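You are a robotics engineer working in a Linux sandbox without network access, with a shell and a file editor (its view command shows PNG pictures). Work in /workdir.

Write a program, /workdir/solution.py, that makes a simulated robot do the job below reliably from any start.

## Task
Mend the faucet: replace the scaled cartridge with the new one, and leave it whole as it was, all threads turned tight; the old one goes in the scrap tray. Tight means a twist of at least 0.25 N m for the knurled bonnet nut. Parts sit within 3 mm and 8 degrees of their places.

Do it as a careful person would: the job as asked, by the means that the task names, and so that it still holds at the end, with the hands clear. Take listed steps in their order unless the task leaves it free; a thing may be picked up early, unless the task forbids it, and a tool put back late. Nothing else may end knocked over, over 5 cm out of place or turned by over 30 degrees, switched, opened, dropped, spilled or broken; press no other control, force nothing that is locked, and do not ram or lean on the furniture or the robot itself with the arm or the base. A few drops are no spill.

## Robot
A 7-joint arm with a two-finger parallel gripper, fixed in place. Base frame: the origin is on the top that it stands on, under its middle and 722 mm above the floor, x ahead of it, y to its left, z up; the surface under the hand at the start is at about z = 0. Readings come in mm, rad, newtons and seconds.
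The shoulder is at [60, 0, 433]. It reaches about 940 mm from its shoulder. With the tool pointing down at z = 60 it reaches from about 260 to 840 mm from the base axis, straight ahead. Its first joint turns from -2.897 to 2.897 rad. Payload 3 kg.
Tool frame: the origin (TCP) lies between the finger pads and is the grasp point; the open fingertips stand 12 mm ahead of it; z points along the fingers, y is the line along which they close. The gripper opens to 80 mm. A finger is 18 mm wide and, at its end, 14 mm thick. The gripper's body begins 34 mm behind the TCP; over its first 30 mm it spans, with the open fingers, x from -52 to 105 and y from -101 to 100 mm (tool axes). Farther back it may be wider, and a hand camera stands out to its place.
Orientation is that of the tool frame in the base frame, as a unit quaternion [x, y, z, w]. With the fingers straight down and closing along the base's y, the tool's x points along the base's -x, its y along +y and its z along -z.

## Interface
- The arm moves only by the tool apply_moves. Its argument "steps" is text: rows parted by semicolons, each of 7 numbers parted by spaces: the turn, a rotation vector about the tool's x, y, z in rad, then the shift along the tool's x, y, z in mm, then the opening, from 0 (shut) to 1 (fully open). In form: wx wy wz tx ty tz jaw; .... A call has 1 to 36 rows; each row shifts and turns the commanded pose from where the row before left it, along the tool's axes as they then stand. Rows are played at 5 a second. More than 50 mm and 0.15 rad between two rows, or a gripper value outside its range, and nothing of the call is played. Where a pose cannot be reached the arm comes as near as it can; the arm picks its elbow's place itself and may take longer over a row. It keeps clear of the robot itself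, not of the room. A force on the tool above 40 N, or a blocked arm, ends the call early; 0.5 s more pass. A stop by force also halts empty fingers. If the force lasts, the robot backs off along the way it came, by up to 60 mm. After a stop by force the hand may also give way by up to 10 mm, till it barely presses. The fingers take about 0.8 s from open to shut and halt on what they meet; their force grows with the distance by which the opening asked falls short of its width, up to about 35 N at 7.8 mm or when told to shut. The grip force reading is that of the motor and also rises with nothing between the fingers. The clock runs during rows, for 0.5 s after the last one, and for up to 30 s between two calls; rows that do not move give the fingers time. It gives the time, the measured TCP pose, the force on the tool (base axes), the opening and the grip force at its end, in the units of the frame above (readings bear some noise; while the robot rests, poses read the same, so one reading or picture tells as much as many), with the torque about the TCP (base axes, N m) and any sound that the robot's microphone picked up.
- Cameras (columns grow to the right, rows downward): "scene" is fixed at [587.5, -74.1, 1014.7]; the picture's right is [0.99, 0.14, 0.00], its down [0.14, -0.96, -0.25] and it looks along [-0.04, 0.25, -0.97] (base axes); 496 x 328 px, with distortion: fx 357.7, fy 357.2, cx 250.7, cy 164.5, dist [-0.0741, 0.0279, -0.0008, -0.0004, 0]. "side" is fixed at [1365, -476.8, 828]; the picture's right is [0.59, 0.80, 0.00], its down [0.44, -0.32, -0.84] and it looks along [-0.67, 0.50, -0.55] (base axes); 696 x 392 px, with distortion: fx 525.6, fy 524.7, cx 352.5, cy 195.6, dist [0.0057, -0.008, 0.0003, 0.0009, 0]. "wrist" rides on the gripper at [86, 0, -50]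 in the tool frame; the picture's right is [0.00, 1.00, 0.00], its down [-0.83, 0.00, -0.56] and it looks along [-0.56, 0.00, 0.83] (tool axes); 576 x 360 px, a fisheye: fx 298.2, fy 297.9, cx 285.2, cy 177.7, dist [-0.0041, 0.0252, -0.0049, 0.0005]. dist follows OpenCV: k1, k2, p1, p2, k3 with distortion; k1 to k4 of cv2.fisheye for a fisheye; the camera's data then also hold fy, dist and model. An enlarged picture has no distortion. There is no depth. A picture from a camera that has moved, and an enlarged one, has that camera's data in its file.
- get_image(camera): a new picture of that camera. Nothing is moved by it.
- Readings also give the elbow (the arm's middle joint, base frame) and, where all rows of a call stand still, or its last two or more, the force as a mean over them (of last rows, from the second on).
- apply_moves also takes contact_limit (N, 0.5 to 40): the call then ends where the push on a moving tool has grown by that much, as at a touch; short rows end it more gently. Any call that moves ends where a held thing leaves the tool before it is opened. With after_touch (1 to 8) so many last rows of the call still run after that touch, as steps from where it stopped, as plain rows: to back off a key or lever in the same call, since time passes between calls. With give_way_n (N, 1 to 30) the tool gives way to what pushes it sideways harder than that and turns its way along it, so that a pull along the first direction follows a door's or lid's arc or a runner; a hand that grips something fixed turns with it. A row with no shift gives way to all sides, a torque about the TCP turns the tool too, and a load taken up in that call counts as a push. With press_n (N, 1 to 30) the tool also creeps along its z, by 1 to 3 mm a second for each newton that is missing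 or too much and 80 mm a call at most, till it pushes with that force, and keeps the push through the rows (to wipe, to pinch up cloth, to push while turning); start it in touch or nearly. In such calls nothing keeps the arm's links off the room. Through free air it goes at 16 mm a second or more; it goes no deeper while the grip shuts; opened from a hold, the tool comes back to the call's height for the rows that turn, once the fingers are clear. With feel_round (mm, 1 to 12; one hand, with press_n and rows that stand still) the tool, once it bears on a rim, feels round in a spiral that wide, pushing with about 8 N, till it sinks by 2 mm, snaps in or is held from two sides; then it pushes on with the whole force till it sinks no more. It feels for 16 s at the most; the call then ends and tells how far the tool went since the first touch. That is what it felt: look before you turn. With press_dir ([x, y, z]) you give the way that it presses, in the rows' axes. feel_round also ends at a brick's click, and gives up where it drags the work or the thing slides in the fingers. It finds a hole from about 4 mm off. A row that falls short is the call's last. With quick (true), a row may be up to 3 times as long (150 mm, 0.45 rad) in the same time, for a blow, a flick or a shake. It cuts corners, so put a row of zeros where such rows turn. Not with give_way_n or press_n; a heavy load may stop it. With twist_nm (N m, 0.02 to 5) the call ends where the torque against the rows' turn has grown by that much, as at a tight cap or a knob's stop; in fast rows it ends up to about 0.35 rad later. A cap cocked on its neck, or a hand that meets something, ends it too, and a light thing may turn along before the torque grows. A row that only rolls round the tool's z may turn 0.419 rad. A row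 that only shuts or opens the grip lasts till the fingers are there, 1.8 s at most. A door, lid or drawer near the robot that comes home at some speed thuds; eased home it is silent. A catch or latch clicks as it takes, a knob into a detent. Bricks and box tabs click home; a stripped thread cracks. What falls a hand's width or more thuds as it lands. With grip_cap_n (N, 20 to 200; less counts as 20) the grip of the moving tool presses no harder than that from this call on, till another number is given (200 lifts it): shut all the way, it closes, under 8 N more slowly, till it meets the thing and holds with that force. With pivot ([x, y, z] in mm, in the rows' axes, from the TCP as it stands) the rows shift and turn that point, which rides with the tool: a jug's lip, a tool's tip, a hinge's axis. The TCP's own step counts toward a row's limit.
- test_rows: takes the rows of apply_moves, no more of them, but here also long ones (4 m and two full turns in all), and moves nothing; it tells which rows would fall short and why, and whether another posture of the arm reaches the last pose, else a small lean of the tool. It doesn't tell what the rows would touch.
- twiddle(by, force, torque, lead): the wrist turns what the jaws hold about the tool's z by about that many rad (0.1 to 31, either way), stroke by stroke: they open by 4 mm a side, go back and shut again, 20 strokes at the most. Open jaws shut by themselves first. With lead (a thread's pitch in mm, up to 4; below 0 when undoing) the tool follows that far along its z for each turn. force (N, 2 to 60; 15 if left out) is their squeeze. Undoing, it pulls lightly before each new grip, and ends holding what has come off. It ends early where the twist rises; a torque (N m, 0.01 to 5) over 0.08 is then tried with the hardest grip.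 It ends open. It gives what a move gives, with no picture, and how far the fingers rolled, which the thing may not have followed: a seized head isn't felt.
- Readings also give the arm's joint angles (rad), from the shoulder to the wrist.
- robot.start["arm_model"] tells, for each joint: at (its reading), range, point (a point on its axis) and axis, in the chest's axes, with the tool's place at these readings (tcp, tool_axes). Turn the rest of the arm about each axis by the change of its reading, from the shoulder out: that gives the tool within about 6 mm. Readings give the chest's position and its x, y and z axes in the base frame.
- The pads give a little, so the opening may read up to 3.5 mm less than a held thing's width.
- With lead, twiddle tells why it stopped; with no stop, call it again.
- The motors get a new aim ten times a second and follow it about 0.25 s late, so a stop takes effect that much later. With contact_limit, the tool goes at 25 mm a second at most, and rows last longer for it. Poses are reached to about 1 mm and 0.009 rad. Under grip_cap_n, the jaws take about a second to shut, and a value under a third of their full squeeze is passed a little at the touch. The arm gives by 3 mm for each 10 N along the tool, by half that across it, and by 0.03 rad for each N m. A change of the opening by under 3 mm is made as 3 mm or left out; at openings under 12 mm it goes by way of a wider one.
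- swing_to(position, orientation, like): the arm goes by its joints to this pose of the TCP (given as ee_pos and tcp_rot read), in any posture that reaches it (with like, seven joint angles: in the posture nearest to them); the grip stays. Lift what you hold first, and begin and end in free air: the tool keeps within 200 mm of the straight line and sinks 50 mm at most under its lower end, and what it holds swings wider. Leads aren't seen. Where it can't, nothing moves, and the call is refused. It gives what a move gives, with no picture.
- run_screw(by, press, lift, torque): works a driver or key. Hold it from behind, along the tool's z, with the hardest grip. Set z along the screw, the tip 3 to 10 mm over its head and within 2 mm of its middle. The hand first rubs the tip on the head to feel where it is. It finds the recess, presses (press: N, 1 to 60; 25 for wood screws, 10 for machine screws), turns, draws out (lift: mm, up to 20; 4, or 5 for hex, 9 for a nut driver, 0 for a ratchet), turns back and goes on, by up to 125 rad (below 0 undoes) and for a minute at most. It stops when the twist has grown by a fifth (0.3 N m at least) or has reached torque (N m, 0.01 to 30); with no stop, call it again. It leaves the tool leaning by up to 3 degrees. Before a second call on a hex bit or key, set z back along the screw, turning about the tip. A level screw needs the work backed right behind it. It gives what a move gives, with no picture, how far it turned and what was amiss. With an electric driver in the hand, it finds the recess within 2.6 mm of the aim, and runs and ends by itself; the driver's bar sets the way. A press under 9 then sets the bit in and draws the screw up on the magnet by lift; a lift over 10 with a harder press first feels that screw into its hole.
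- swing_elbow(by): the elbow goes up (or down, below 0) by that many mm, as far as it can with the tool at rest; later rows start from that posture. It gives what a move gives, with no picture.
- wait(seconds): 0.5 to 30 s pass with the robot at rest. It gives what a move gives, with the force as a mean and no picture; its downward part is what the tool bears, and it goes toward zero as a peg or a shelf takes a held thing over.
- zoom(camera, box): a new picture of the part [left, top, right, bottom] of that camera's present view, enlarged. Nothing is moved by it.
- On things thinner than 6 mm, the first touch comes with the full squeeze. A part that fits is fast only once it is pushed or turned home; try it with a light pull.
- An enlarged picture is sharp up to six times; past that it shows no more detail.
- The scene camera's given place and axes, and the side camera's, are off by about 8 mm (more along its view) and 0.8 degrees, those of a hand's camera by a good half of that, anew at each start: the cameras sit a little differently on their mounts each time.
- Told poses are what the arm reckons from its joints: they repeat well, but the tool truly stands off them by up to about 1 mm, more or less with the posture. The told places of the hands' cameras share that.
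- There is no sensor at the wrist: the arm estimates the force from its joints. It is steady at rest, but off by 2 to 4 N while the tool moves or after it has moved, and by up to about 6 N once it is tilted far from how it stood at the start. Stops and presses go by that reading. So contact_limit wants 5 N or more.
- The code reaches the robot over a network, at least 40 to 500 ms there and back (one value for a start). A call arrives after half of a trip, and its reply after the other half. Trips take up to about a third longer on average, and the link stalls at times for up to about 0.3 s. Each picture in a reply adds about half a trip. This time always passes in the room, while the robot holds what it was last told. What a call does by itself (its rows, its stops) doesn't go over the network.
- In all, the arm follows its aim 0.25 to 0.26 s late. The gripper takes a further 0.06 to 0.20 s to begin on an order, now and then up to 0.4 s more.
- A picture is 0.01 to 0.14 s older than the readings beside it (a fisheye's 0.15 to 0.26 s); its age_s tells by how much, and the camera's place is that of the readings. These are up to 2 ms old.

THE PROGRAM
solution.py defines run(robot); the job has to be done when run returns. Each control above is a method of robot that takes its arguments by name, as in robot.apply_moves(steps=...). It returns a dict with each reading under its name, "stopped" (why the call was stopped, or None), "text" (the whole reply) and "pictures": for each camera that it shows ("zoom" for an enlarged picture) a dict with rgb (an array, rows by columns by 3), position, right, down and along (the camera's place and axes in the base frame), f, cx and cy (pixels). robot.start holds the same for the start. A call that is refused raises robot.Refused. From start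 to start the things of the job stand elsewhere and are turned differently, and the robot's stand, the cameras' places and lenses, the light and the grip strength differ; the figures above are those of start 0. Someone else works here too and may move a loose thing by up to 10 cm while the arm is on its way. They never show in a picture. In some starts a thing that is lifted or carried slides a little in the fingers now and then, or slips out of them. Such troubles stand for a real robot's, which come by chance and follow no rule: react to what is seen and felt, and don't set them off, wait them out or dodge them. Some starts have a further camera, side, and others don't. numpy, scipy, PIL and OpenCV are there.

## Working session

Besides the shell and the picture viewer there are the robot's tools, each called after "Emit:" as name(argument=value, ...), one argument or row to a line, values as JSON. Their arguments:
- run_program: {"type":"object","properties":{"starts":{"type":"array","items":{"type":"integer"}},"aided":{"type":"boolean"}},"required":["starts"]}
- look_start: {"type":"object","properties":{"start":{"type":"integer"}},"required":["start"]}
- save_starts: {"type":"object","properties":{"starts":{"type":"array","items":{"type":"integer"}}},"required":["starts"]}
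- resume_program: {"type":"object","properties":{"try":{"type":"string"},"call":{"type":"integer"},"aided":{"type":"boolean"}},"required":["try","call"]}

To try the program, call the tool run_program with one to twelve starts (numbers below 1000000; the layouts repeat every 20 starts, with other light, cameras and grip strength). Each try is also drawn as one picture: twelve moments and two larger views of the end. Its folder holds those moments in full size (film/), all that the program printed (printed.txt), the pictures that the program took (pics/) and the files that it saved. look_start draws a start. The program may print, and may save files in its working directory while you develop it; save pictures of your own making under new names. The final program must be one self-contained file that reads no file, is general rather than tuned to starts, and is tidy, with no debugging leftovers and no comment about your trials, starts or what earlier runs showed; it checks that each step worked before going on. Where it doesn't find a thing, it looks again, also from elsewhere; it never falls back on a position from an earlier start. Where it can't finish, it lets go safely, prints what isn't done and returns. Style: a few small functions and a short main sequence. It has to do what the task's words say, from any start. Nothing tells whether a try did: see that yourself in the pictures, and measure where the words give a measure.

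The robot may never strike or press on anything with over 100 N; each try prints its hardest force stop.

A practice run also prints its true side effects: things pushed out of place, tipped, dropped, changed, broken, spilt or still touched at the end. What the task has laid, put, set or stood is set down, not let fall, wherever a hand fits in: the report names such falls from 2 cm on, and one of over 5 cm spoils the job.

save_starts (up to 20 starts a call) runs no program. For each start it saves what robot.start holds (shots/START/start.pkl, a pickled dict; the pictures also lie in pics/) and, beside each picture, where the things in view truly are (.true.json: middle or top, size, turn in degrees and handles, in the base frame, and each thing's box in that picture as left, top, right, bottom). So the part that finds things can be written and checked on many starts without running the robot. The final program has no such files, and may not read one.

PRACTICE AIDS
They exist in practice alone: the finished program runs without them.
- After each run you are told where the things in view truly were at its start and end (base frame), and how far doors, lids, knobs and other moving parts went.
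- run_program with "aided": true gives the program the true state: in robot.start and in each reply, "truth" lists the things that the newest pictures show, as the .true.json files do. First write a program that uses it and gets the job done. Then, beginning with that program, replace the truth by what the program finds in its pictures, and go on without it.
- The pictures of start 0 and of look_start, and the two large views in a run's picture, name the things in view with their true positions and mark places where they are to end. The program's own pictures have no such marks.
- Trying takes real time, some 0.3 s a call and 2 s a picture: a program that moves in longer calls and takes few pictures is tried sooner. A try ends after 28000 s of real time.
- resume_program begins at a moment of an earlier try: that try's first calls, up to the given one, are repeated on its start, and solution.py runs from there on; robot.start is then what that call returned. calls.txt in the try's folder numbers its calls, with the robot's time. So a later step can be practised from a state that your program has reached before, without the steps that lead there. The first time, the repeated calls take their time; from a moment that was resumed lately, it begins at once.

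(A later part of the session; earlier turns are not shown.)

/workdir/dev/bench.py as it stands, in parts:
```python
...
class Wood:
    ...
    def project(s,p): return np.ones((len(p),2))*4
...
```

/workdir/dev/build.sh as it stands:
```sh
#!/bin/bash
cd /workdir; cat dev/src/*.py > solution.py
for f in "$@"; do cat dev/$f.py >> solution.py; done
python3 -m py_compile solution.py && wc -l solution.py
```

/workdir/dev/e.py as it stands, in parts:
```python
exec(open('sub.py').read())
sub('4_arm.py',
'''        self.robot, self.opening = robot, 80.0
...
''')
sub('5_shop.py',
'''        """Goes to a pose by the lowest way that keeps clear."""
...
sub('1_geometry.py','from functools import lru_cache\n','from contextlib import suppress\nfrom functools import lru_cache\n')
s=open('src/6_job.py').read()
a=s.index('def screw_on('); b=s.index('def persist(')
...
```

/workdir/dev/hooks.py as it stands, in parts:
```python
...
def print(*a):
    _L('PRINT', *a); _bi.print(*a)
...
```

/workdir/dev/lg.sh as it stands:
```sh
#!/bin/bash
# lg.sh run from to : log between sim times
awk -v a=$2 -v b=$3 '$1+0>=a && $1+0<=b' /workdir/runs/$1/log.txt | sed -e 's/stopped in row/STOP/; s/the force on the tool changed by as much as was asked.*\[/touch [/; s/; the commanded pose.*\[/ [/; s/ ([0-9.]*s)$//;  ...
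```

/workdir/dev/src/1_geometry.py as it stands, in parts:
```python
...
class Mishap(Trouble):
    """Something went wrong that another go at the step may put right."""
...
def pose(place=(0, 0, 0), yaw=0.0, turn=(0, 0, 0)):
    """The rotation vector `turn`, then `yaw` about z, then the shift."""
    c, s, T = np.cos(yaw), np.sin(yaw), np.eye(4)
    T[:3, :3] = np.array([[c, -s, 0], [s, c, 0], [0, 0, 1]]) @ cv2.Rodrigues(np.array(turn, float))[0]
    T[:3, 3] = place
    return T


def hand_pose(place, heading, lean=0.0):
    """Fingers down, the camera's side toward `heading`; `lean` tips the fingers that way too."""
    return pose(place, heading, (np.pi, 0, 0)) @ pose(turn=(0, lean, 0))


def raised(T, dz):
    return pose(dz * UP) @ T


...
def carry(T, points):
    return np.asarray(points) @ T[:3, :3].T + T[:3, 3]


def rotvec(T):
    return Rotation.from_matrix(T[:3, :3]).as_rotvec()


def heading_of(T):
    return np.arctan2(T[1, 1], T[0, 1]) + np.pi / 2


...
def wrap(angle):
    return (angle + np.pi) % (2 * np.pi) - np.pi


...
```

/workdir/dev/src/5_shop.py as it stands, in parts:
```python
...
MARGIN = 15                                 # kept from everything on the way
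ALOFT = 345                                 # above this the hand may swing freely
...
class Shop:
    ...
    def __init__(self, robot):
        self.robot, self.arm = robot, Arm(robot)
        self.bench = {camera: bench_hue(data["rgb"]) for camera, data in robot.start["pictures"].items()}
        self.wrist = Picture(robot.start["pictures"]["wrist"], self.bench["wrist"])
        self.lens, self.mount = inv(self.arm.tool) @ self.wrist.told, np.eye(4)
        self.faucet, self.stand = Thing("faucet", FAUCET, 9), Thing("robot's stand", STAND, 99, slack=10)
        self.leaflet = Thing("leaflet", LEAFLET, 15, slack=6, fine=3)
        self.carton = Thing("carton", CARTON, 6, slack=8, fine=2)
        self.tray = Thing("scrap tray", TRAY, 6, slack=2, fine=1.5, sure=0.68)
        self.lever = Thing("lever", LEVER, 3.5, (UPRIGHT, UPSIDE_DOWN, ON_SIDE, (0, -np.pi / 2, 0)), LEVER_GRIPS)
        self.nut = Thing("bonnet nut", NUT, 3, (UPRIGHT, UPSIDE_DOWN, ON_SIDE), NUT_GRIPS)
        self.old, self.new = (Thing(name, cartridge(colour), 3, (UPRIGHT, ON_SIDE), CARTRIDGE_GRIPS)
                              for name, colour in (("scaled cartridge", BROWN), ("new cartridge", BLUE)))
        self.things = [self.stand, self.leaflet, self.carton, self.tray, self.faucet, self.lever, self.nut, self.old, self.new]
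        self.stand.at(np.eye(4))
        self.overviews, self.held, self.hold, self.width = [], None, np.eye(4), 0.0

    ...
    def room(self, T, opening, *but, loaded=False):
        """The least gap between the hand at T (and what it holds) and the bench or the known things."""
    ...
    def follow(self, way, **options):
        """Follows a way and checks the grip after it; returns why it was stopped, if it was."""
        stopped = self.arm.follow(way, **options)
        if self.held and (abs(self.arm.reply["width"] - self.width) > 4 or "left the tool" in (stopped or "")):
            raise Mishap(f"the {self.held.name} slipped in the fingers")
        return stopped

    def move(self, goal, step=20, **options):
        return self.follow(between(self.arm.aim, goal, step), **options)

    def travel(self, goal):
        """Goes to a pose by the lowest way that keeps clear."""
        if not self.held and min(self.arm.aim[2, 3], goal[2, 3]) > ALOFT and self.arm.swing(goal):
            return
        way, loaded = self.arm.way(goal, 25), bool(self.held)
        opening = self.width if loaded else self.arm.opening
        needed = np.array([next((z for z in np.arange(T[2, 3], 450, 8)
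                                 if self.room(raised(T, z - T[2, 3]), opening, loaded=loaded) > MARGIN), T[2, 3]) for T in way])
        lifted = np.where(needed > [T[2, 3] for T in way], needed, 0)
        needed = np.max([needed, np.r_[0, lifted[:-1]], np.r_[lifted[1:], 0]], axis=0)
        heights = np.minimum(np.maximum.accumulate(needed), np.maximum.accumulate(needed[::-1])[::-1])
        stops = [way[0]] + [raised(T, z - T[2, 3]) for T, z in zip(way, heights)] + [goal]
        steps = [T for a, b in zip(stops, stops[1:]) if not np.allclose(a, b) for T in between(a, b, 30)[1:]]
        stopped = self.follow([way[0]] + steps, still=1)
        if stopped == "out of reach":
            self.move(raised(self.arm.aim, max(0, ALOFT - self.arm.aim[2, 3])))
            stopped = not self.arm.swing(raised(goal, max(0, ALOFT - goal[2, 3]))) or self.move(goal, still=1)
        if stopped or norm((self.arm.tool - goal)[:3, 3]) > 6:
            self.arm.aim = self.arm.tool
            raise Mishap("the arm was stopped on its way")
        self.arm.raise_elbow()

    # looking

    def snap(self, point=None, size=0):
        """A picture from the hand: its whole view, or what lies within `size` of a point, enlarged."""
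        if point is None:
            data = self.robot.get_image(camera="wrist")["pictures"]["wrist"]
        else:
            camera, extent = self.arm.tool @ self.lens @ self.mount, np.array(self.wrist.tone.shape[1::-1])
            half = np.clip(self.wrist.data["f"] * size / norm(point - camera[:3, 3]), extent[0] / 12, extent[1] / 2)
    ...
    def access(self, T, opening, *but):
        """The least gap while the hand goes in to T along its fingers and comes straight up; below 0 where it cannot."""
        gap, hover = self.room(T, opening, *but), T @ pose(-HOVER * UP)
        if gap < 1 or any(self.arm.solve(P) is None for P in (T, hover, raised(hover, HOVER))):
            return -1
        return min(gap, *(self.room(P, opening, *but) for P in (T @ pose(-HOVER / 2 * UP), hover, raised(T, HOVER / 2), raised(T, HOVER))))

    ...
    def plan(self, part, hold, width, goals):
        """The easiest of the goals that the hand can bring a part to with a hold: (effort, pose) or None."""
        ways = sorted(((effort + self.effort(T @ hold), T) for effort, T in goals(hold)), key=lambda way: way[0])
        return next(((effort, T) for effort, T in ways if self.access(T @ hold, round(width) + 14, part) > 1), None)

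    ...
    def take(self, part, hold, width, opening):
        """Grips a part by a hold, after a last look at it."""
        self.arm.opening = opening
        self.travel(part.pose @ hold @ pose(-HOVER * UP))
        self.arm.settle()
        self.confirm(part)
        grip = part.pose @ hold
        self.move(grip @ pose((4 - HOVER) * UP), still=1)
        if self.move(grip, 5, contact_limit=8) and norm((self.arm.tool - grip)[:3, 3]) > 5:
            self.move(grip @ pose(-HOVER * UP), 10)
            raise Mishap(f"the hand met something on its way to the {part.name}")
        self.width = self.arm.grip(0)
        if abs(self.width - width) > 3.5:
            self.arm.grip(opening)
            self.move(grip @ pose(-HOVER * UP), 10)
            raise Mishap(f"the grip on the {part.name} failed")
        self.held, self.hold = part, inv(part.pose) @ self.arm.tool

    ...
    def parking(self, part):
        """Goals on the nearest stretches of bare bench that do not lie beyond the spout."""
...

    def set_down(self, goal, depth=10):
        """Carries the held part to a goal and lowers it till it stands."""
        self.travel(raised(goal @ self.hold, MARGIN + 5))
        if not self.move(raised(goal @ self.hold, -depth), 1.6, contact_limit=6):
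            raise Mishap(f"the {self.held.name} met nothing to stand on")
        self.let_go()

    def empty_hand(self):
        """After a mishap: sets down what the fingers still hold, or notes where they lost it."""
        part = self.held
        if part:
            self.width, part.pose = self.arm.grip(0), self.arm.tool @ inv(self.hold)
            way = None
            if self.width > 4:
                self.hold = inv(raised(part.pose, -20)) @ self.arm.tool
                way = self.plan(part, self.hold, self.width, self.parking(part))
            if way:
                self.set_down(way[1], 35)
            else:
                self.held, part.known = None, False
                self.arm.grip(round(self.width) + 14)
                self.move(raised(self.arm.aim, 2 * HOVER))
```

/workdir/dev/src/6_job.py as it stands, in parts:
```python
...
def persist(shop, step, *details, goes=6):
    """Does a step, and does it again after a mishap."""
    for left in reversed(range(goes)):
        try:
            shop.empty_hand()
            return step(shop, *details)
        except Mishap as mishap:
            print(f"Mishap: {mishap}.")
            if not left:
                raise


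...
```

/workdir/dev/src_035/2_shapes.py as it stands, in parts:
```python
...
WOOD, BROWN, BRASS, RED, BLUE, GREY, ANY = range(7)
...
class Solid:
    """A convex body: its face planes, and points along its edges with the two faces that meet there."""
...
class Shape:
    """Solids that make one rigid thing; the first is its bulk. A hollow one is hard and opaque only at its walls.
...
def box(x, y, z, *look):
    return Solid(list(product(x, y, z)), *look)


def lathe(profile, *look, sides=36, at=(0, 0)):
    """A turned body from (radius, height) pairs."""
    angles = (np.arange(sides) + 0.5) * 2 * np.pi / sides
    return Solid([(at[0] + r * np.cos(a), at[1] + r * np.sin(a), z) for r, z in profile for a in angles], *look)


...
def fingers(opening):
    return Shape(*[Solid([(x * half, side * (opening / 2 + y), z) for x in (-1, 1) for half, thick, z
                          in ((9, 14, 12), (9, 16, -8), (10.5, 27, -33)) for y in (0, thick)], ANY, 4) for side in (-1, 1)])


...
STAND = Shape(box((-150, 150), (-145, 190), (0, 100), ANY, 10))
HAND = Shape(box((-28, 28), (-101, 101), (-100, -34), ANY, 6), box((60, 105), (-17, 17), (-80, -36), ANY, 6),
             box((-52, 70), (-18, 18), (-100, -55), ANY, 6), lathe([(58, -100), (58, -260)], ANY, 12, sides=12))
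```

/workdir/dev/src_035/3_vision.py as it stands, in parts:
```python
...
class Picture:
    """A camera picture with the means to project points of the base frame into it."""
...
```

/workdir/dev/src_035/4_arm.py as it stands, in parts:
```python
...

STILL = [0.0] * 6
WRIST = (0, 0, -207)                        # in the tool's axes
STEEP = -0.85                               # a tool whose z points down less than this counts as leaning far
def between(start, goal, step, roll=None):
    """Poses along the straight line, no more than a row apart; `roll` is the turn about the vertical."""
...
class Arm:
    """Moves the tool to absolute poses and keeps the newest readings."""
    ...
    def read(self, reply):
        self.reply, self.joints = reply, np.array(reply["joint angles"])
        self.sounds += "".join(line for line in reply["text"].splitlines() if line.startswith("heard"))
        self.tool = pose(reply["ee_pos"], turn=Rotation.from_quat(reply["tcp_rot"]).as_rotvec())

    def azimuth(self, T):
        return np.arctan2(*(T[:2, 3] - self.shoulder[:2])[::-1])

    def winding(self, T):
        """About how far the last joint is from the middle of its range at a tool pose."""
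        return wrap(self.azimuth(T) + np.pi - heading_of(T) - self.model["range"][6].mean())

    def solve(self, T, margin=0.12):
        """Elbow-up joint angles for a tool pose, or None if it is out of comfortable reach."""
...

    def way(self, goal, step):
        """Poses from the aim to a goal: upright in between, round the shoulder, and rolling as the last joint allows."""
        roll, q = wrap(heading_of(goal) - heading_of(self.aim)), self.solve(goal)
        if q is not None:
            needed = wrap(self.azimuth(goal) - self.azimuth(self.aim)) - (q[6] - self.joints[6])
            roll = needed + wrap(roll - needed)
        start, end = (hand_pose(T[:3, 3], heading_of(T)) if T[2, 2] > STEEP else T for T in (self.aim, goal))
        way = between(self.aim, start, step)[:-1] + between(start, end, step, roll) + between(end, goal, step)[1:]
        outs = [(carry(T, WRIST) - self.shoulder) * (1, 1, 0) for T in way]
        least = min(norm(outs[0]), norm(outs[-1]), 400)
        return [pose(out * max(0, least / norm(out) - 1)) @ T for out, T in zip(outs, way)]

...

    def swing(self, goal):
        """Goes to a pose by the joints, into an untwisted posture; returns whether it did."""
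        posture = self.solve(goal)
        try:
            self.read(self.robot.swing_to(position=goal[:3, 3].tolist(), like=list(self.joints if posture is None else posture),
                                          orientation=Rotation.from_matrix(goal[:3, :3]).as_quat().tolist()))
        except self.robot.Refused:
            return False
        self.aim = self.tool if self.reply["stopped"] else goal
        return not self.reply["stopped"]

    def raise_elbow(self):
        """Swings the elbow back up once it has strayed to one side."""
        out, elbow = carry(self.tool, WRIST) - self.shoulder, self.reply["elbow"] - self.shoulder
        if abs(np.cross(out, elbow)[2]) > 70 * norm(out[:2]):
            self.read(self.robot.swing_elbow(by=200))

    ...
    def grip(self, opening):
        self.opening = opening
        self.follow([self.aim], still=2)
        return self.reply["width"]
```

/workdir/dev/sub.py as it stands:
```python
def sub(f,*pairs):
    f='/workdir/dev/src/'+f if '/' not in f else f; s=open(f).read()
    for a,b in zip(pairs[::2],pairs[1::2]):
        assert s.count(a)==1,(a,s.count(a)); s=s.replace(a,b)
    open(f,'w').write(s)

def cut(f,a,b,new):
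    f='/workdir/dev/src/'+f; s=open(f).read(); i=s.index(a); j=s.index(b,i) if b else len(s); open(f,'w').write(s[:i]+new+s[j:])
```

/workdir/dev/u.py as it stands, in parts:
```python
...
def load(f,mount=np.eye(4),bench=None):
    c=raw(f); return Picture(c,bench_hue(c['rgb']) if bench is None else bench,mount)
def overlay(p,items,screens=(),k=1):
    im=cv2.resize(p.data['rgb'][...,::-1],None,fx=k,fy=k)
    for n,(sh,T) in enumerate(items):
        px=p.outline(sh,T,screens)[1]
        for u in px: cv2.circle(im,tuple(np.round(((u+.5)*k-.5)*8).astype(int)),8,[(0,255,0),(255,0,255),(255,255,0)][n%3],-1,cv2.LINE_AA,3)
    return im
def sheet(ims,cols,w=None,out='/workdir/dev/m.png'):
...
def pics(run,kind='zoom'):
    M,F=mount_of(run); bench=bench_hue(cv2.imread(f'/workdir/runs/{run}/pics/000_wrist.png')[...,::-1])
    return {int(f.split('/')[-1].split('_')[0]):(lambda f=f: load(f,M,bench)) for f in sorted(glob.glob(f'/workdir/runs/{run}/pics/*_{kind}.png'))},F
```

```bash
cd /workdir; dev/lg.sh 036_start66 427 563 260 | grep -v " spot \| n1 p" | sed 's/bonnet nut/nut/' | head -60
```

```text
 427.6 c190 DROP nut [328.7, 421.6, 155.1]
 431.9 c190   > {} [328.7, 421.6, 155.1] h-75 l10 w79.9 F [-1.3, 1.9, 0.9] T [-0.02, -0.13, 0.06] the held thing left the tool []
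 431.9 c190 PRINT Mishap: the nut slipped in the fingers.
 437.9 c194 travel [328.8, 410.3, 293.2] h-90 l0 q[0.6, 0.0, 0.4, 2.4, -0.0, 0.7, -0.6]
 437.9 c195 refine nut n15 p1 [327.4, 420.9, 69.7] y135.1 t4.8 q0.35
 437.9 c195 refine nut n0 p1 [328.8, 420.1, 135.8] y135.2 t0.6 q0.00
 441.6 c196 travel [337.1, 421.5, 227.0] h0 l0 q[0.6, 0.2, 0.4, 2.4, -0.2, 0.5, -2.0]
 441.6 c197 refine nut n5 p2 [326.9, 417.8, 73.0] y137.6 t9.7 q0.23
 447.4 c198 travel [217.9, 420.3, 354.5] h-180 l0 q[0.7, -0.2, 0.5, 2.5, 0.2, 0.8, 1.1]
 450.9 c200 travel [328.7, 309.2, 354.5] h-90 l0 q[0.8, -0.3, 0.0, 2.6, 0.0, 0.8, -0.7]
 454.5 c202 travel [424.9, 475.5, 354.5] h30 l0 q[0.9, 0.2, 0.0, 2.0, -0.0, 0.9, -2.7]
 454.5 c203 refine nut n24 p3 [134.3, 348.5, 25.0] y47.3 t90.3 q0.19
 462.9 c204 travel [32.7, 364.8, 354.5] h-150 l0 q[1.6, -0.5, 0.1, 2.7, 0.0, 0.8, 1.1]
 466.5 c206 travel [184.2, 324.0, 354.5] h-60 l0 q[1.2, -0.5, 0.0, 2.8, 0.0, 0.9, -0.9]
 470.1 c208 travel [184.4, 516.1, 354.5] h60 l0 q[1.3, 0.0, 0.0, 2.2, -0.0, 0.9, -2.9]
 470.1 c209 refine nut n24 p3 [126.3, 348.5, 14.1] y76.9 t175.8 q0.32
 475.8 c210 travel [132.0, 357.2, 152.5] h60 l0 q[1.3, 0.2, 0.1, 2.8, -0.1, 0.1, -2.7]
 479.4 c212 travel [111.2, 362.7, 156.6] h-30 l11 q[2.3, 0.3, -0.8, 2.8, 0.0, 0.3, -1.1]
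 479.4 c213 refine nut n5 p2 [128.6, 352.9, 19.1] y54.9 t179.2 q0.72
 479.4 c213 choose nut None
 479.4 c213 choose nut hold [-3.1, -0.0, 1.0] h0 l160 hand [131.1, 351.1, 18.1] h-35 l-21 goal [156.9, 330.5, 27.6] y180.0 t95.0 by [155.5, 330.5, 30.6] h-180 l65
 489.2 c215 travel [142.8, 343.3, 55.5] h-35 l-21 q[0.5, 0.8, 0.7, 2.7, 0.4, -0.2, -1.9]
 494.8 c220   > {'contact_limit': 8} [130.7, 351.1, 18.3] h-35 l-21 w67.7 F [0.3, 1.8, -2.1] T [0.09, 0.07, 0.13]  []
 496.5 c221 take nut w51.8 hold [-3.0, -0.5, 0.7] h0 l160 hand [130.5, 350.9, 18.4] h-35 l-21
 508.3 c223 travel [155.9, 331.0, 50.6] h180 l65 q[0.7, 0.8, 0.2, 2.2, 0.8, 1.1, 0.2]
 512.1 c224   > {'contact_limit': 6} [155.6, 331.0, 29.9] h180 l65 w51.8 F [1.6, 3.4, -4.6] T [-0.15, 0.27, 0.61] STOP 16: touch []
 518.9 c227 travel [166.8, 330.6, 173.0] h-180 l11 q[1.3, 0.1, -0.0, 2.8, 0.6, 0.4, 0.7]
 522.3 c229 travel [147.6, 350.5, 173.7] h-90 l11 q[1.3, 0.1, 0.0, 2.7, -0.1, 0.5, -0.1]
 522.3 c230 refine nut n5 p2 [157.7, 331.0, 25.0] y-179.1 t89.5 q0.78
 522.3 c230 choose nut None
 522.3 c230 choose nut hold [0.0, 0.0, 9.5] h-180 l-60 hand [148.2, 330.9, 25.0] h1 l30 goal [152.1, 327.7, 15.0] y149.7 t35.0 by [147.4, 330.5, 22.8] h-30 l-25
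 533.3 c231 travel [128.5, 330.6, 59.8] h1 l30 q[1.8, 0.6, -0.3, 2.6, -1.6, 0.3, -0.0]
 538.6 c236   > {'contact_limit': 8} [147.6, 331.2, 26.5] h1 l29 w68.0 F [-2.7, 0.5, 1.5] T [-0.01, -0.23, -0.05]  []
 540.2 c237 take nut w52.2 hold [-0.3, -0.2, 9.2] h-180 l-60 hand [148.5, 331.3, 26.4] h1 l29
 553.4 c240   > {} [156.1, 366.0, 83.4] h-99 l-13 w52.2 F [0.5, 0.4, -0.7] T [0.0, -0.12, 0.0] out of reach []
 556.6 c241   > {} [155.3, 364.9, 317.4] h-99 l-14 w52.2 F [0.1, 0.5, -1.8] T [-0.01, 0.05, -0.09] out of reach []
 556.6 c242 PRINT Mishap: the arm was stopped on its way.
 558.8 c244   > {} [156.5, 365.2, 301.5] h-95 l-13 w52.2 F [-0.5, 1.0, -0.8] T [-0.01, -0.09, 0.04] out of reach []
 559.7 c245   > {} [156.6, 364.9, 314.0] h-95 l-13 w52.2 F [-0.7, 1.0, -4.1] T [-0.04, -0.07, -0.04] out of reach []
 559.7 c246 PRINT Mishap: the arm was stopped on its way.
 561.8 c248   > {} [155.6, 364.8, 312.8] h-95 l-13 w52.2 F [0.6, 0.7, -2.3] T [0.17, -0.01, -0.05] out of reach []
 562.6 c249   > {} [155.5, 364.7, 315.7] h-95 l-14 w52.2 F [0.3, 1.7, -2.8] T [-0.1, -0.04, 0.01] out of reach []
 562.6 c250 PRINT Mishap: the arm was stopped on its way.
```

```bash
cd /workdir; sed -n '236,247p' runs/036_start66/calls.txt | cut -c1-420; ls runs/036_start66; cat > solution.py <<'EOF'
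import numpy as np
def run(robot):
    print(robot.start['text'][:900])
    for kw in (dict(position=[152,328,345],orientation=[0,1,0,0]),):
        try:
            r=robot.swing_to(**kw); print(r['text'][:700])
        except robot.Refused as e: print('REF',e)
EOF
```

```text
236 538.6 s apply_moves
237 540.2 s apply_moves
238 544.2 s apply_moves
239 552.2 s apply_moves
240 553.4 s apply_moves
241 556.6 s apply_moves
242 557.6 s apply_moves
243 558.8 s apply_moves
244 559.7 s apply_moves
245 560.8 s apply_moves
246 561.8 s apply_moves
247 562.6 s apply_moves
calls.txt
film
film.png
log.txt
pics
printed.txt
solution.py
```

Emit:
resume_program(
  try="036_start66",
  call=241,
)

```text
start 66: the program ran to its end; ended at 557 s after 1 calls; force stops 0; side effects: wj bonnet is still touched; picture: runs/037_start66/film.png
truly, at the start (base frame, mm): new cartridge middle [397.0, 195.0, 32.0], turned 62.0 degrees; knurled bonnet nut middle [329.0, 421.0, 93.0], turned 45.0 degrees; faucet lever middle [352.0, 398.0, 129.0], turned 45.0 degrees; scrap tray top [534.0, 598.0, 4.0], turned 45.0 degrees; faucet leaflet middle [81.0, 572.0, 133.0], turned 59.0 degrees
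truly, at the end (base frame, mm): new cartridge middle [330.0, 420.0, 98.0], turned 42.0 degrees; knurled bonnet nut middle [155.0, 365.0, 317.0], turned 1.0 degrees; faucet lever middle [466.0, 275.0, 14.0], turned -155.0 degrees; scaled cartridge middle [532.0, 598.0, 36.0], turned -5.0 degrees; scrap tray top [534.0, 598.0, 4.0], turned 45.0 degrees; faucet leaflet middle [81.0, 573.0, 133.0], turned 59.0 degrees
clock: 556.6
ee_pos: [155.2, 365.1, 317.6]
tcp_rot: [-0.646, 0.754, 0.075, 0.093]
ft_force: [0.1, 0.5, -1.8]
torque: [-0.01, 0.05, -0.09]
width: 52.2
grip_force: 31.5
joint angles: [2.862, 0.105, -1.644, 2.358, -2.878, -0.571, -3.538]
elbow: [57.0, 86.1, 748.0]
out of reach, approached as far as the arm can: row 13 (row 13: joint 1, 5, 6 at its end (1 is at the shoulder); short by 9.0 mm and 0.0 rad)
joints allow a turn about the tool's z of: [5.585, 0.0]
chest position: [0.1, 0.1, 433.0]
chest axes: [[1.0, 0.0, 0.0], [0.0, 1.0, 0.0], [0.0, 0.0, 1.0]]
REF it found no way there; nothing moved
```

```bash
cd /workdir; dev/build.sh >/dev/null; cat >> solution.py <<'EOF'
def run(robot):
    arm=Arm(robot); arm.opening=0; print(arm.model['range'].round(2).tolist())
    r=robot.test_rows(steps='0 0 -0.3 0 0 0 0;0 0 0 0 0 -100 0;0 0 0.4 0 0 0 0'); print({k:v for k,v in r.items() if k not in('pictures',)})
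    r=robot.test_rows(steps='0 0 0.3 0 0 0 0'); print({k:v for k,v in r.items() if k not in('pictures',)})
    az=arm.azimuth(arm.tool)
    for rad_,z in ((380,345),(380,450),(500,345),(500,450),(600,450)):
      for w in (0,-2,2):
        T=hand_pose(arm.shoulder*(1,1,0)+(rad_*np.cos(az),rad_*np.sin(az),z),0); T=hand_pose(T[:3,3],arm.winding(T)-w)
        ok=arm.swing(T); print(rad_,z,w,round(arm.winding(T),1),ok,arm.joints.round(1).tolist())
        if ok: return
EOF
```

```text
(no output)
```

Emit:
resume_program(
  try="036_start66",
  call=241,
)

```text
start 66: the program ran to its end; ended at 558 s after 17 calls; force stops 0; side effects: wj bonnet is still touched; picture: runs/038_start66/film.png
truly, at the start (base frame, mm): new cartridge middle [397.0, 195.0, 32.0], turned 62.0 degrees; knurled bonnet nut middle [329.0, 421.0, 93.0], turned 45.0 degrees; faucet lever middle [352.0, 398.0, 129.0], turned 45.0 degrees; scrap tray top [534.0, 598.0, 4.0], turned 45.0 degrees; faucet leaflet middle [81.0, 572.0, 133.0], turned 59.0 degrees
truly, at the end (base frame, mm): new cartridge middle [330.0, 420.0, 98.0], turned 42.0 degrees; knurled bonnet nut middle [156.0, 365.0, 317.0], turned 1.0 degrees; faucet lever middle [466.0, 275.0, 14.0], turned -155.0 degrees; scaled cartridge middle [532.0, 598.0, 36.0], turned -5.0 degrees; scrap tray top [534.0, 598.0, 4.0], turned 45.0 degrees; faucet leaflet middle [81.0, 573.0, 133.0], turned 59.0 degrees
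[[-2.86, 2.86], [-1.73, 1.73], [-2.86, 2.86], [0.1, 3.04], [-2.86, 2.86], [-0.58, 3.12], [-3.65, 2.08]]
{'stopped': None, 'text': 'would fall short: row 1, 2, 3 (row 1: joint 1, 5, 6, 7 at its end (1 is at the shoulder); short by 2.0 mm and 0.209 rad; another posture of the arm reaches the last pose)', 'would fall short': 'row 1, 2, 3 (row 1: joint 1, 5, 6, 7 at its end (1 is at the shoulder); short by 2.0 mm and 0.209 rad; another posture of the arm reaches the last pose)'}
{'stopped': None, 'text': 'every row is in reach', 'every row is in reach': ''}
380 345 0 0.0 False [2.9, 0.1, -1.6, 2.4, -2.9, -0.6, -3.5]
380 345 -2 -2.0 False [2.9, 0.1, -1.6, 2.4, -2.9, -0.6, -3.5]
380 345 2 2.0 False [2.9, 0.1, -1.6, 2.4, -2.9, -0.6, -3.5]
380 450 0 0.0 False [2.9, 0.1, -1.6, 2.4, -2.9, -0.6, -3.5]
380 450 -2 -2.0 False [2.9, 0.1, -1.6, 2.4, -2.9, -0.6, -3.5]
380 450 2 2.0 False [2.9, 0.1, -1.6, 2.4, -2.9, -0.6, -3.5]
500 345 0 0.0 False [2.9, 0.1, -1.6, 2.4, -2.9, -0.6, -3.5]
500 345 -2 -2.0 False [2.9, 0.1, -1.6, 2.4, -2.9, -0.6, -3.5]
500 345 2 2.0 False [2.9, 0.1, -1.6, 2.4, -2.9, -0.6, -3.5]
500 450 0 0.0 False [2.9, 0.1, -1.6, 2.4, -2.9, -0.6, -3.5]
500 450 -2 -2.0 False [2.9, 0.1, -1.6, 2.4, -2.9, -0.6, -3.5]
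500 450 2 2.0 False [2.9, 0.1, -1.6, 2.4, -2.9, -0.6, -3.5]
600 450 0 0.0 False [2.9, 0.1, -1.6, 2.4, -2.9, -0.6, -3.5]
600 450 -2 -2.0 False [2.9, 0.1, -1.6, 2.4, -2.9, -0.6, -3.5]
600 450 2 2.0 False [2.9, 0.1, -1.6, 2.4, -2.9, -0.6, -3.5]
```

```bash
cd /workdir; dev/build.sh >/dev/null; cat >> solution.py <<'EOF'
def run(robot):
    arm=Arm(robot); arm.opening=0
    az=arm.azimuth(arm.tool)
    for k in range(4):
      arm.follow(between(arm.aim,raised(arm.aim,-25)@pose(yaw=0.3),30),still=1); print(k,arm.tool[2,3],arm.joints.round(2).tolist())
      for rad_,z in ((380,345),(500,450)):
       for w in (0,-2,2):
        T=hand_pose(arm.shoulder*(1,1,0)+(rad_*np.cos(az),rad_*np.sin(az),z),0); T=hand_pose(T[:3,3],arm.winding(T)-w)
        ok=arm.swing(T)
        if ok: print(rad_,z,w,round(arm.winding(T),1),ok,arm.joints.round(1).tolist()); return
EOF
```

```text
(no output)
```

Emit:
resume_program(
  try="036_start66",
  call=241,
)

```text
start 66: the program ran to its end; ended at 564 s after 28 calls; force stops 0; side effects: wj bonnet is still touched; picture: runs/039_start66/film.png
truly, at the start (base frame, mm): new cartridge middle [397.0, 195.0, 32.0], turned 62.0 degrees; knurled bonnet nut middle [329.0, 421.0, 93.0], turned 45.0 degrees; faucet lever middle [352.0, 398.0, 129.0], turned 45.0 degrees; scrap tray top [534.0, 598.0, 4.0], turned 45.0 degrees; faucet leaflet middle [81.0, 572.0, 133.0], turned 59.0 degrees
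truly, at the end (base frame, mm): new cartridge middle [330.0, 420.0, 98.0], turned 42.0 degrees; knurled bonnet nut middle [156.0, 365.0, 217.0], turned -68.0 degrees; faucet lever middle [466.0, 275.0, 14.0], turned -155.0 degrees; scaled cartridge middle [532.0, 598.0, 36.0], turned -5.0 degrees; scrap tray top [534.0, 598.0, 4.0], turned 45.0 degrees; faucet leaflet middle [81.0, 573.0, 133.0], turned 59.0 degrees
0 292.5 [2.6, 0.17, -1.43, 2.4, -2.69, -0.52, -3.45]
1 267.1 [2.41, 0.23, -1.27, 2.43, -2.53, -0.48, -3.32]
2 242.6 [2.28, 0.27, -1.18, 2.48, -2.33, -0.44, -3.24]
3 217.2 [2.14, 0.32, -1.07, 2.52, -2.12, -0.4, -3.18]
```

```bash
cd /workdir; dev/build.sh >/dev/null; cat >> solution.py <<'EOF'
def run(robot):
    arm=Arm(robot); arm.opening=0
    az=arm.azimuth(arm.tool)
    def sw(T,like=None):
        try:
            kw={} if like is None else dict(like=list(like))
            arm.read(robot.swing_to(position=T[:3,3].tolist(),orientation=Rotation.from_matrix(T[:3,:3]).as_quat().tolist(),**kw)); arm.aim=T; print('ok',arm.joints.round(1).tolist()); return True
        except robot.Refused as e: print('REF',e)
    arm.follow(between(arm.aim,raised(arm.aim,-50)@pose(yaw=0.6),30),still=1)
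    sw(raised(arm.aim,-10))
    T=hand_pose(arm.shoulder*(1,1,0)+(500*np.cos(az),500*np.sin(az),400),0); T=hand_pose(T[:3,3],arm.winding(T)); print(arm.solve(T))
    if sw(T): return
    arm.grip(80)
    sw(T) or sw(T,arm.solve(T))
EOF
```

```text
(no output)
```

Emit:
resume_program(
  try="036_start66",
  call=241,
)

```text
start 66: the program ran to its end; ended at 566 s after 5 calls; force stops 0; side effects: wj bonnet was dropped, not set down; picture: runs/040_start66/film.png
truly, at the start (base frame, mm): new cartridge middle [397.0, 195.0, 32.0], turned 62.0 degrees; knurled bonnet nut middle [329.0, 421.0, 93.0], turned 45.0 degrees; faucet lever middle [352.0, 398.0, 129.0], turned 45.0 degrees; scrap tray top [534.0, 598.0, 4.0], turned 45.0 degrees; faucet leaflet middle [81.0, 572.0, 133.0], turned 59.0 degrees
truly, at the end (base frame, mm): new cartridge middle [330.0, 420.0, 98.0], turned 42.0 degrees; knurled bonnet nut middle [28.0, 253.0, 10.0], turned -72.0 degrees; faucet lever middle [466.0, 275.0, 14.0], turned -155.0 degrees; scaled cartridge middle [532.0, 598.0, 36.0], turned -5.0 degrees; scrap tray top [534.0, 598.0, 4.0], turned 45.0 degrees; faucet leaflet middle [81.0, 573.0, 133.0], turned 59.0 degrees
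ok [2.3, 0.2, -1.2, 2.4, -2.5, -0.4, -3.3]
[ 1.31586196e+00 -1.05918367e-01 -1.06698912e-06  2.27776908e+00
 -4.37228423e-06  9.69690326e-01 -7.85374209e-01]
REF it found no way there; nothing moved
ok [1.5, -0.1, -0.2, 2.3, -0.0, 1.0, -0.8]
```

```bash
cd /workdir; dev/build.sh >/dev/null; cat >> solution.py <<'EOF'
def run(robot):
    import pickle
    arm=Arm(robot); side=robot.start['pictures']['side']; eye=np.array(side['position']); P=Picture(side,np.zeros(2)); out=[]
    place=np.array([800,-100,420.]); d=eye-place; az=np.arctan2(d[1],d[0])
    for h in (az+np.pi/2,az):
        T=hand_pose(place,h); print(arm.swing(T)); arm.grip(44)
        c=P.project(carry(arm.tool,(0,0,-55))); r=robot.zoom(camera='side',box=[int(v) for v in (c[0]-100,max(0,c[1]-75),c[0]+100,max(0,c[1]-75)+150)])
        out.append((r['pictures']['zoom'],arm.tool))
    pickle.dump(out,open('hand.pkl','wb'))
EOF
```

```text
(no output)
```

Emit:
run_program(
  starts=[0],
)

```text
start 0: the program ran to its end; ended at 12 s after 6 calls; force stops 0; side effects: none; picture: runs/041_start0/film.png
truly, at the start (base frame, mm): new cartridge middle [348.0, 300.0, 32.0], turned -127.0 degrees; knurled bonnet nut middle [530.0, 165.0, 93.0], turned 0.0 degrees; faucet lever middle [530.0, 132.0, 129.0], turned 0.0 degrees; scrap tray top [800.0, 145.0, 4.0], turned 0.0 degrees; faucet leaflet middle [533.0, 495.0, 133.0], turned -9.0 degrees
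truly, at the end (base frame, mm): new cartridge middle [348.0, 300.0, 32.0], turned -127.0 degrees; knurled bonnet nut middle [530.0, 165.0, 93.0], turned 0.0 degrees; faucet lever middle [530.0, 132.0, 129.0], turned 0.0 degrees; scaled cartridge middle [530.0, 163.0, 98.0], turned 0.0 degrees; scrap tray top [800.0, 145.0, 4.0], turned 0.0 degrees; valve box middle [910.0, -65.0, 25.0], turned 10.0 degrees
True
True
```

```bash
cd /workdir; rm -f dev/m.png; cat > /tmp/h.py <<'EOF'
exec(open('/workdir/dev/u.py').read())
O=pickle.load(open('/workdir/runs/041_start0/hand.pkl','rb')); ims=[]
for d,T in O:
    p=Picture(d,np.zeros(2)); ims.append(overlay(p,[(HAND,T),(fingers(44),T)],None,k=1.3))
sheet(ims,2); print(ims[0].shape)
EOF
python3 /tmp/h.py
```

```text
(507, 905, 3)
```

View /workdir/dev/m.png

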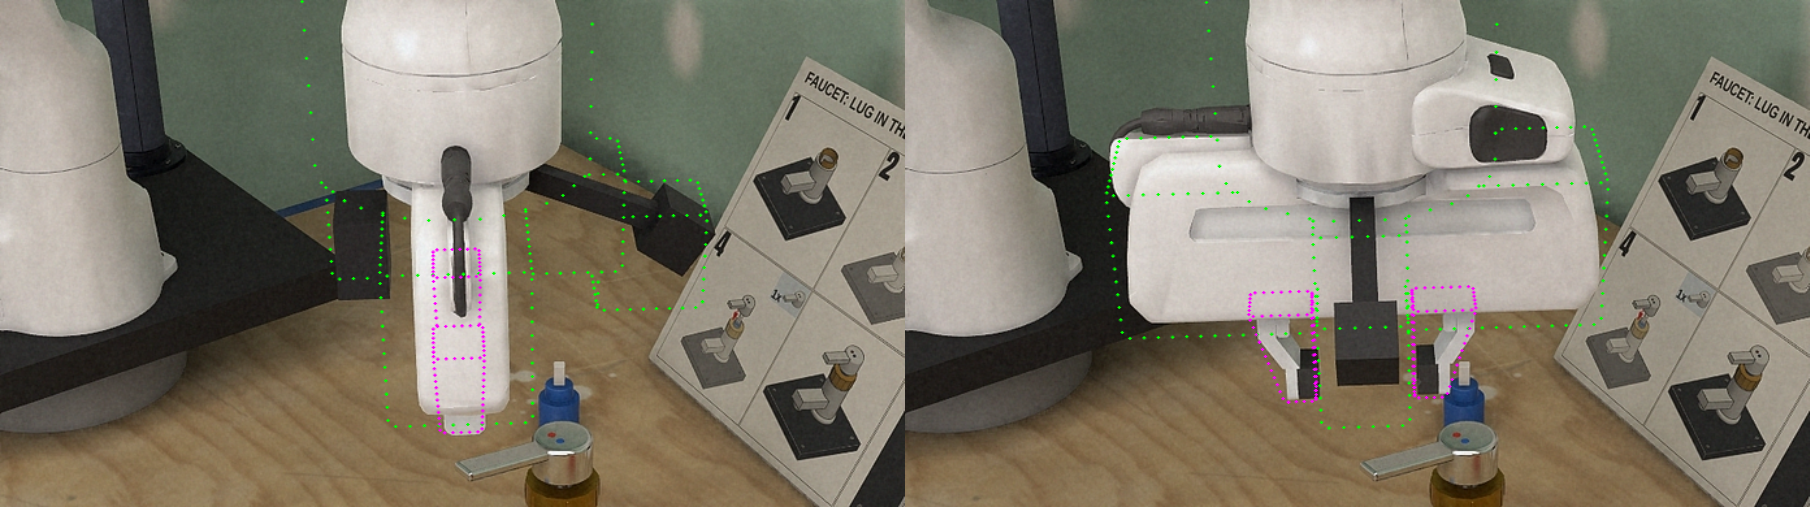

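```bash
cd /workdir; cat > /tmp/e3.py <<'EOF'
exec(open('/workdir/dev/sub.py').read())
cut('2_shapes.py','HAND = Shape(','\n\n','''HAND = Shape(Solid([(x * half, y, z) for x in (-1, 1) for y in (-101, 101) for half, z in ((23, -34), (32, -100))], ANY, 6),
             box((60, 105), (-17, 17), (-80, -36), ANY, 6), box((28, 70), (-10, 10), (-100, -55), ANY, 6),
             box((-53, -28), (-21, 21), (-90, -42), ANY, 6), lathe([(58, -100), (58, -260)], ANY, 12, sides=12))''')
cut('4_arm.py','    def way(self','    def swing','''    def way(self, goal, step, far_round=False):
        """Poses from the aim to a goal: upright in between, round the shoulder, and rolling as the last joint allows."""
        q = self.joints
        wound = q[6] + q[4] * np.cos(q[5]) - self.model["range"][6].mean()
        wound += wrap(self.winding(self.aim) - wound)
        roll = wrap(self.azimuth(goal) - self.azimuth(self.aim)) + wound - self.winding(goal)
        roll -= far_round * np.sign(roll) * 2 * np.pi
        start, end = (hand_pose(T[:3, 3], heading_of(T)) if T[2, 2] > STEEP else T for T in (self.aim, goal))
        way = between(self.aim, start, step)[:-1] + between(start, end, step, roll) + between(end, goal, step)[1:]
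        outs = [(carry(T, WRIST) - self.shoulder) * (1, 1, 0) for T in way]
        least = min(norm(outs[0]), norm(outs[-1]), 400)
        return [pose(out * max(0, least / norm(out) - 1)) @ T for out, T in zip(outs, way)]

    def rows(self, way):
        moves = (inv(a) @ b for a, b in zip(way, way[1:]))
        return ";".join(" ".join(f"{v:.5f}" for v in (*rotvec(d), *d[:3, 3], self.opening / 80)) for d in moves)

    def reaches(self, way):
        """Whether the arm could follow a way from its present posture."""
        return "fall short" not in self.robot.test_rows(steps=self.rows(way[::len(way) // 35 + 1] + way[-1:]))["text"]

    def follow(self, way, still=0, **options):
        """Plays the rows that lead along a way; returns why they were stopped, if they were."""
        way, self.aim = way + way[-1:] * still, way[-1]
        for first in range(0, len(way) - 1, 36):
            self.read(self.robot.apply_moves(steps=self.rows(way[first:first + 37]), **options))
            if self.reply["stopped"] or "out of reach" in self.reply["text"]:
                self.aim = self.tool
                return self.reply["stopped"] or "out of reach"
        return None

''')
sub('4_arm.py','STILL = [0.0] * 6\n','')
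cut('5_shop.py','    def travel(','    # looking','''    def route(self, goal, far_round):
        """The lowest way to a pose that keeps clear; the hand changes its lean only well up, where the wrist is bent."""
        way, loaded = self.arm.way(goal, 25, far_round), bool(self.held)
        opening = self.width if loaded else self.arm.opening
        floor = 170 if norm((goal - self.arm.aim)[:3, 2]) > 0.4 else 0
        needed = np.array([next((z for z in np.arange(max(T[2, 3], floor), 450, 8)
                                 if self.room(raised(T, z - T[2, 3]), opening, loaded=loaded) > MARGIN), T[2, 3]) for T in way])
        lifted = np.where(needed > [T[2, 3] for T in way], needed, 0)
        needed = np.max([needed, np.r_[0, lifted[:-1]], np.r_[lifted[1:], 0]], axis=0)
        heights = np.minimum(np.maximum.accumulate(needed), np.maximum.accumulate(needed[::-1])[::-1])
        stops = [way[0]] + [raised(T, z - T[2, 3]) for T, z in zip(way, heights)] + [goal]
        return way[:1] + [T for a, b in zip(stops, stops[1:]) if not np.allclose(a, b) for T in between(a, b, 30)[1:]]

    def travel(self, goal):
        """Goes to a pose along a route or else, with an empty hand, by a swing high up."""
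        if not self.held and min(self.arm.aim[2, 3], goal[2, 3]) > ALOFT and self.arm.swing(goal):
            return
        route = next(filter(self.arm.reaches, (self.route(goal, far_round) for far_round in (False, True))), None)
        if route:
            self.follow(route, still=1)
        elif not self.held:
            self.move(raised(self.arm.aim, max(0, ALOFT - self.arm.aim[2, 3])))
            if self.arm.swing(raised(goal, max(0, ALOFT - goal[2, 3]))):
                self.move(goal, still=1)
        if norm((self.arm.tool - goal)[:3, 3]) > 6 or norm(rotvec(inv(goal) @ self.arm.tool)) > 0.05:
            self.arm.aim = self.arm.tool
            raise self.balk(goal, "the arm did not get where it should")
        self.arm.raise_elbow()

    def balk(self, T, why):
        """A mishap at a pose of the hand, which is not to be tried again in this step."""
        self.balked.append(T)
        return Mishap(why)

''')
sub('5_shop.py','''self.overviews, self.held, self.hold, self.width = [], None, np.eye(4), 0.0''','''self.overviews, self.balked, self.held, self.hold, self.width = [], [], None, np.eye(4), 0.0''',
'''        if gap < 1 or any(self.arm.solve''','''        if any(norm((T - B)[:2, 3]) < 45 and norm((T - B)[:3, :3]) < 0.35 for B in self.balked):
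            return -1
        if gap < 1 or any(self.arm.solve''',
'''raise Mishap(f"the hand met something on its way to the {part.name}")''','''raise self.balk(grip, f"the hand met something on its way to the {part.name}")''',
'''raise Mishap(f"the grip on the {part.name} failed")''','''raise self.balk(grip, f"the grip on the {part.name} failed")''',
'''    def set_down(self, goal, depth=10):
        """Carries the held part to a goal and lowers it till it stands."""
        self.travel(raised(goal @ self.hold, MARGIN + 5))
        if not self.move(raised(goal @ self.hold, -depth), 1.6, contact_limit=6):
''','''    def set_down(self, goal, doubt=0):
        """Carries the held part to a goal and lowers it till it stands; it may hang lower than known by `doubt`."""
        self.travel(raised(goal @ self.hold, MARGIN + 5 + doubt))
        if not self.move(raised(goal @ self.hold, -10), 1.6, contact_limit=6):
''',
'''            way = None
            if self.width > 4:
                self.hold = inv(raised(part.pose, -20)) @ self.arm.tool
                way = self.plan(part, self.hold, self.width, self.parking(part))
            if way:
                self.set_down(way[1], 35)
            else:
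''','''            if self.width > 4:
                way = self.plan(part, self.hold, self.width, self.parking(part))
                if not way:
                    raise Mishap(f"there is no place for the {part.name}")
                self.set_down(way[1], 20)
            else:
''')
sub('6_job.py','''    for left in reversed(range(goes)):''','''    shop.balked = []
    for left in reversed(range(goes)):''','goes=6','goes=10')
EOF
python3 /tmp/e3.py; sed -n '/^def withdraw/,/^def run/p' dev/src/6_job.py; dev/lg.sh 036_start53 377 420 200 | head -20; ls runs/036_start53/pics | sed -n '45,60p' | tr '\n' ' '
```

```text
def withdraw(shop):
    """Sets down anything still held and raises the hand clear."""
    try:
        persist(shop, Shop.empty_hand, goes=3)
    except Mishap:
        shop.arm.follow(between(shop.arm.aim, raised(shop.arm.aim, -shop.arm.aim[2, 3]), 2), contact_limit=6)
        shop.let_go()
    shop.move(raised(shop.arm.aim, max(0, 260 - shop.arm.aim[2, 3])))


def run(robot):
 377.3 c162 DROP new cartridge [522.2, 235.1, 147.3]
 380.7 c162   > {} [522.2, 235.1, 147.3] h-180 l0 w79.6 F [0.2, 0.0, 1.3] T [-0.01, -0.07, 0.04] the held thing left the tool []
 380.7 c162 PRINT Mishap: the new cartridge slipped in the fingers.
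 386.9 c166 travel [497.8, 235.9, 291.9] h-180 l0 q[1.1, 0.1, -0.6, 2.4, 0.1, 0.7, 0.4]
 386.9 c167 refine new cartridge n15 p1 [520.4, 231.0, 88.6] y174.7 t3.1 q0.28
 386.9 c167 refine new cartridge n8 p1 [581.7, 203.4, 18.8] y97.6 t91.5 q0.36
 386.9 c167 spot new cartridge
 391.1 c168 travel [581.2, 195.6, 192.3] h-90 l0 q[0.7, 0.4, -0.4, 2.2, 0.3, 0.6, -1.4]
 391.1 c169 refine new cartridge n5 p2 [586.5, 202.6, 10.9] y97.3 t91.9 q0.12
 391.1 c169 refine new cartridge n1 p2 [585.9, 202.4, 11.9] y98.5 t92.7 q0.11
 391.1 c169 refine new cartridge n11 p2 [585.6, 202.7, 12.2] y72.0 t91.0 q0.12
 396.0 c170 travel [424.9, 292.0, 354.7] h150 l0 q[1.2, -0.2, -0.5, 2.4, -0.1, 0.8, 1.3]
 399.8 c172 travel [464.9, 138.2, 354.7] h-120 l0 q[0.3, -0.3, 0.0, 2.6, 0.0, 0.8, -0.7]
 403.6 c174 travel [634.2, 234.3, 354.7] h0 l0 q[0.4, 0.3, -0.0, 1.9, 0.0, 1.0, -2.8]
 403.6 c175 refine new cartridge n24 p3 [510.3, 305.6, 8.5] y-175.7 t1.9 q0.08
 403.6 c175 spot new cartridge
 412.2 c176 travel [409.4, 435.9, 354.7] h-180 l0 q[0.9, 0.1, -0.0, 2.1, 0.0, 0.9, 0.9]
 415.8 c178 travel [521.0, 322.7, 354.7] h-90 l0 q[0.6, 0.1, -0.0, 2.1, 0.0, 0.9, -1.0]
 419.6 c180 travel [619.6, 490.6, 354.7] h30 l0 q[0.7, 0.7, 0.1, 1.2, -0.0, 1.2, -2.9]
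 419.6 c181 refine new cartridge n24 p3 [487.3, 251.7, 13.7] y-102.8 t2.7 q0.09
074_zoom.json 074_zoom.png 128_zoom.json 128_zoom.png 130_zoom.json 130_zoom.png 132_zoom.json 132_zoom.png 134_zoom.json 134_zoom.png 139_zoom.json 139_zoom.png 150_zoom.json 150_zoom.png 152_zoom.json 152_zoom.png 
```

```bash
cd /workdir; rm -f dev/m.png; cat > /tmp/v.py <<'EOF'
exec(open('/workdir/dev/u.py').read())
P,F=pics('036_start53'); print([k for k in P if 160<k<240])
ks=[k for k in P if 160<k<240]
sheet([P[k]().data['rgb'][...,::-1] for k in ks[:5]]+[cv2.imread(sorted(glob.glob('/workdir/runs/036_start53/film/*'))[-1])],3,480)
EOF
python3 /tmp/v.py
```

```text
[161, 167, 174, 176, 178, 182, 186, 197, 199, 201, 203, 206, 208, 210, 212, 215, 217, 219, 221, 223, 226, 228, 230, 232, 234, 236, 239]
```

View /workdir/dev/m.png

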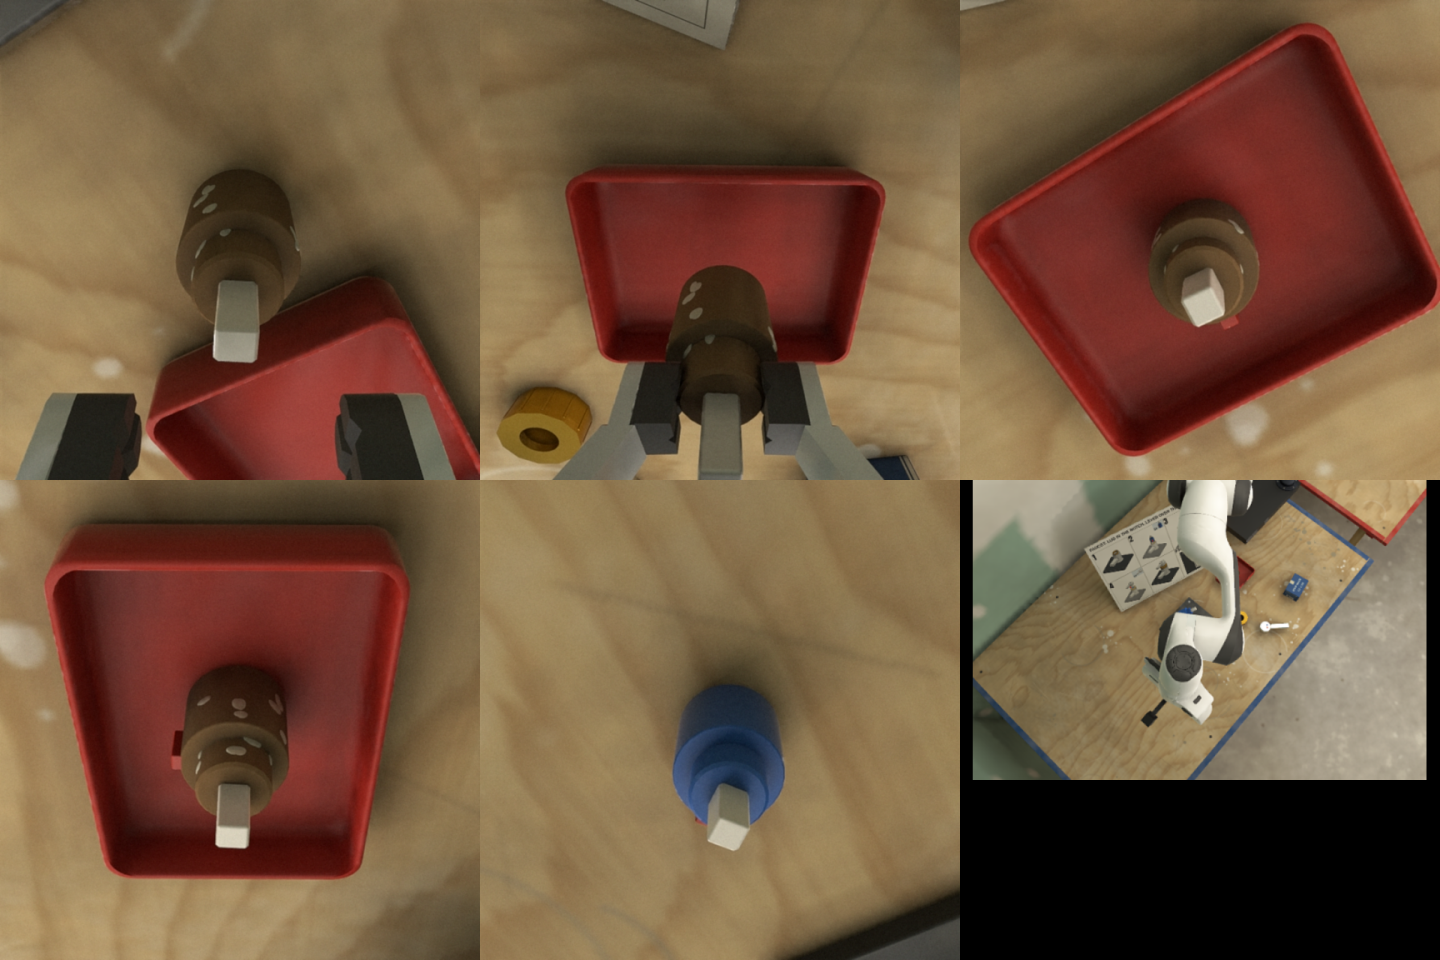

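```bash
cd /workdir; rm -f dev/m.png; cat > /tmp/v.py <<'EOF'
exec(open('/workdir/dev/u.py').read())
P,F=pics('036_start53')
sheet([P[k]().data['rgb'][...,::-1] for k in (197,199,201,203,206,208)],3,400)
EOF
python3 /tmp/v.py
```

```text
(no output)
```

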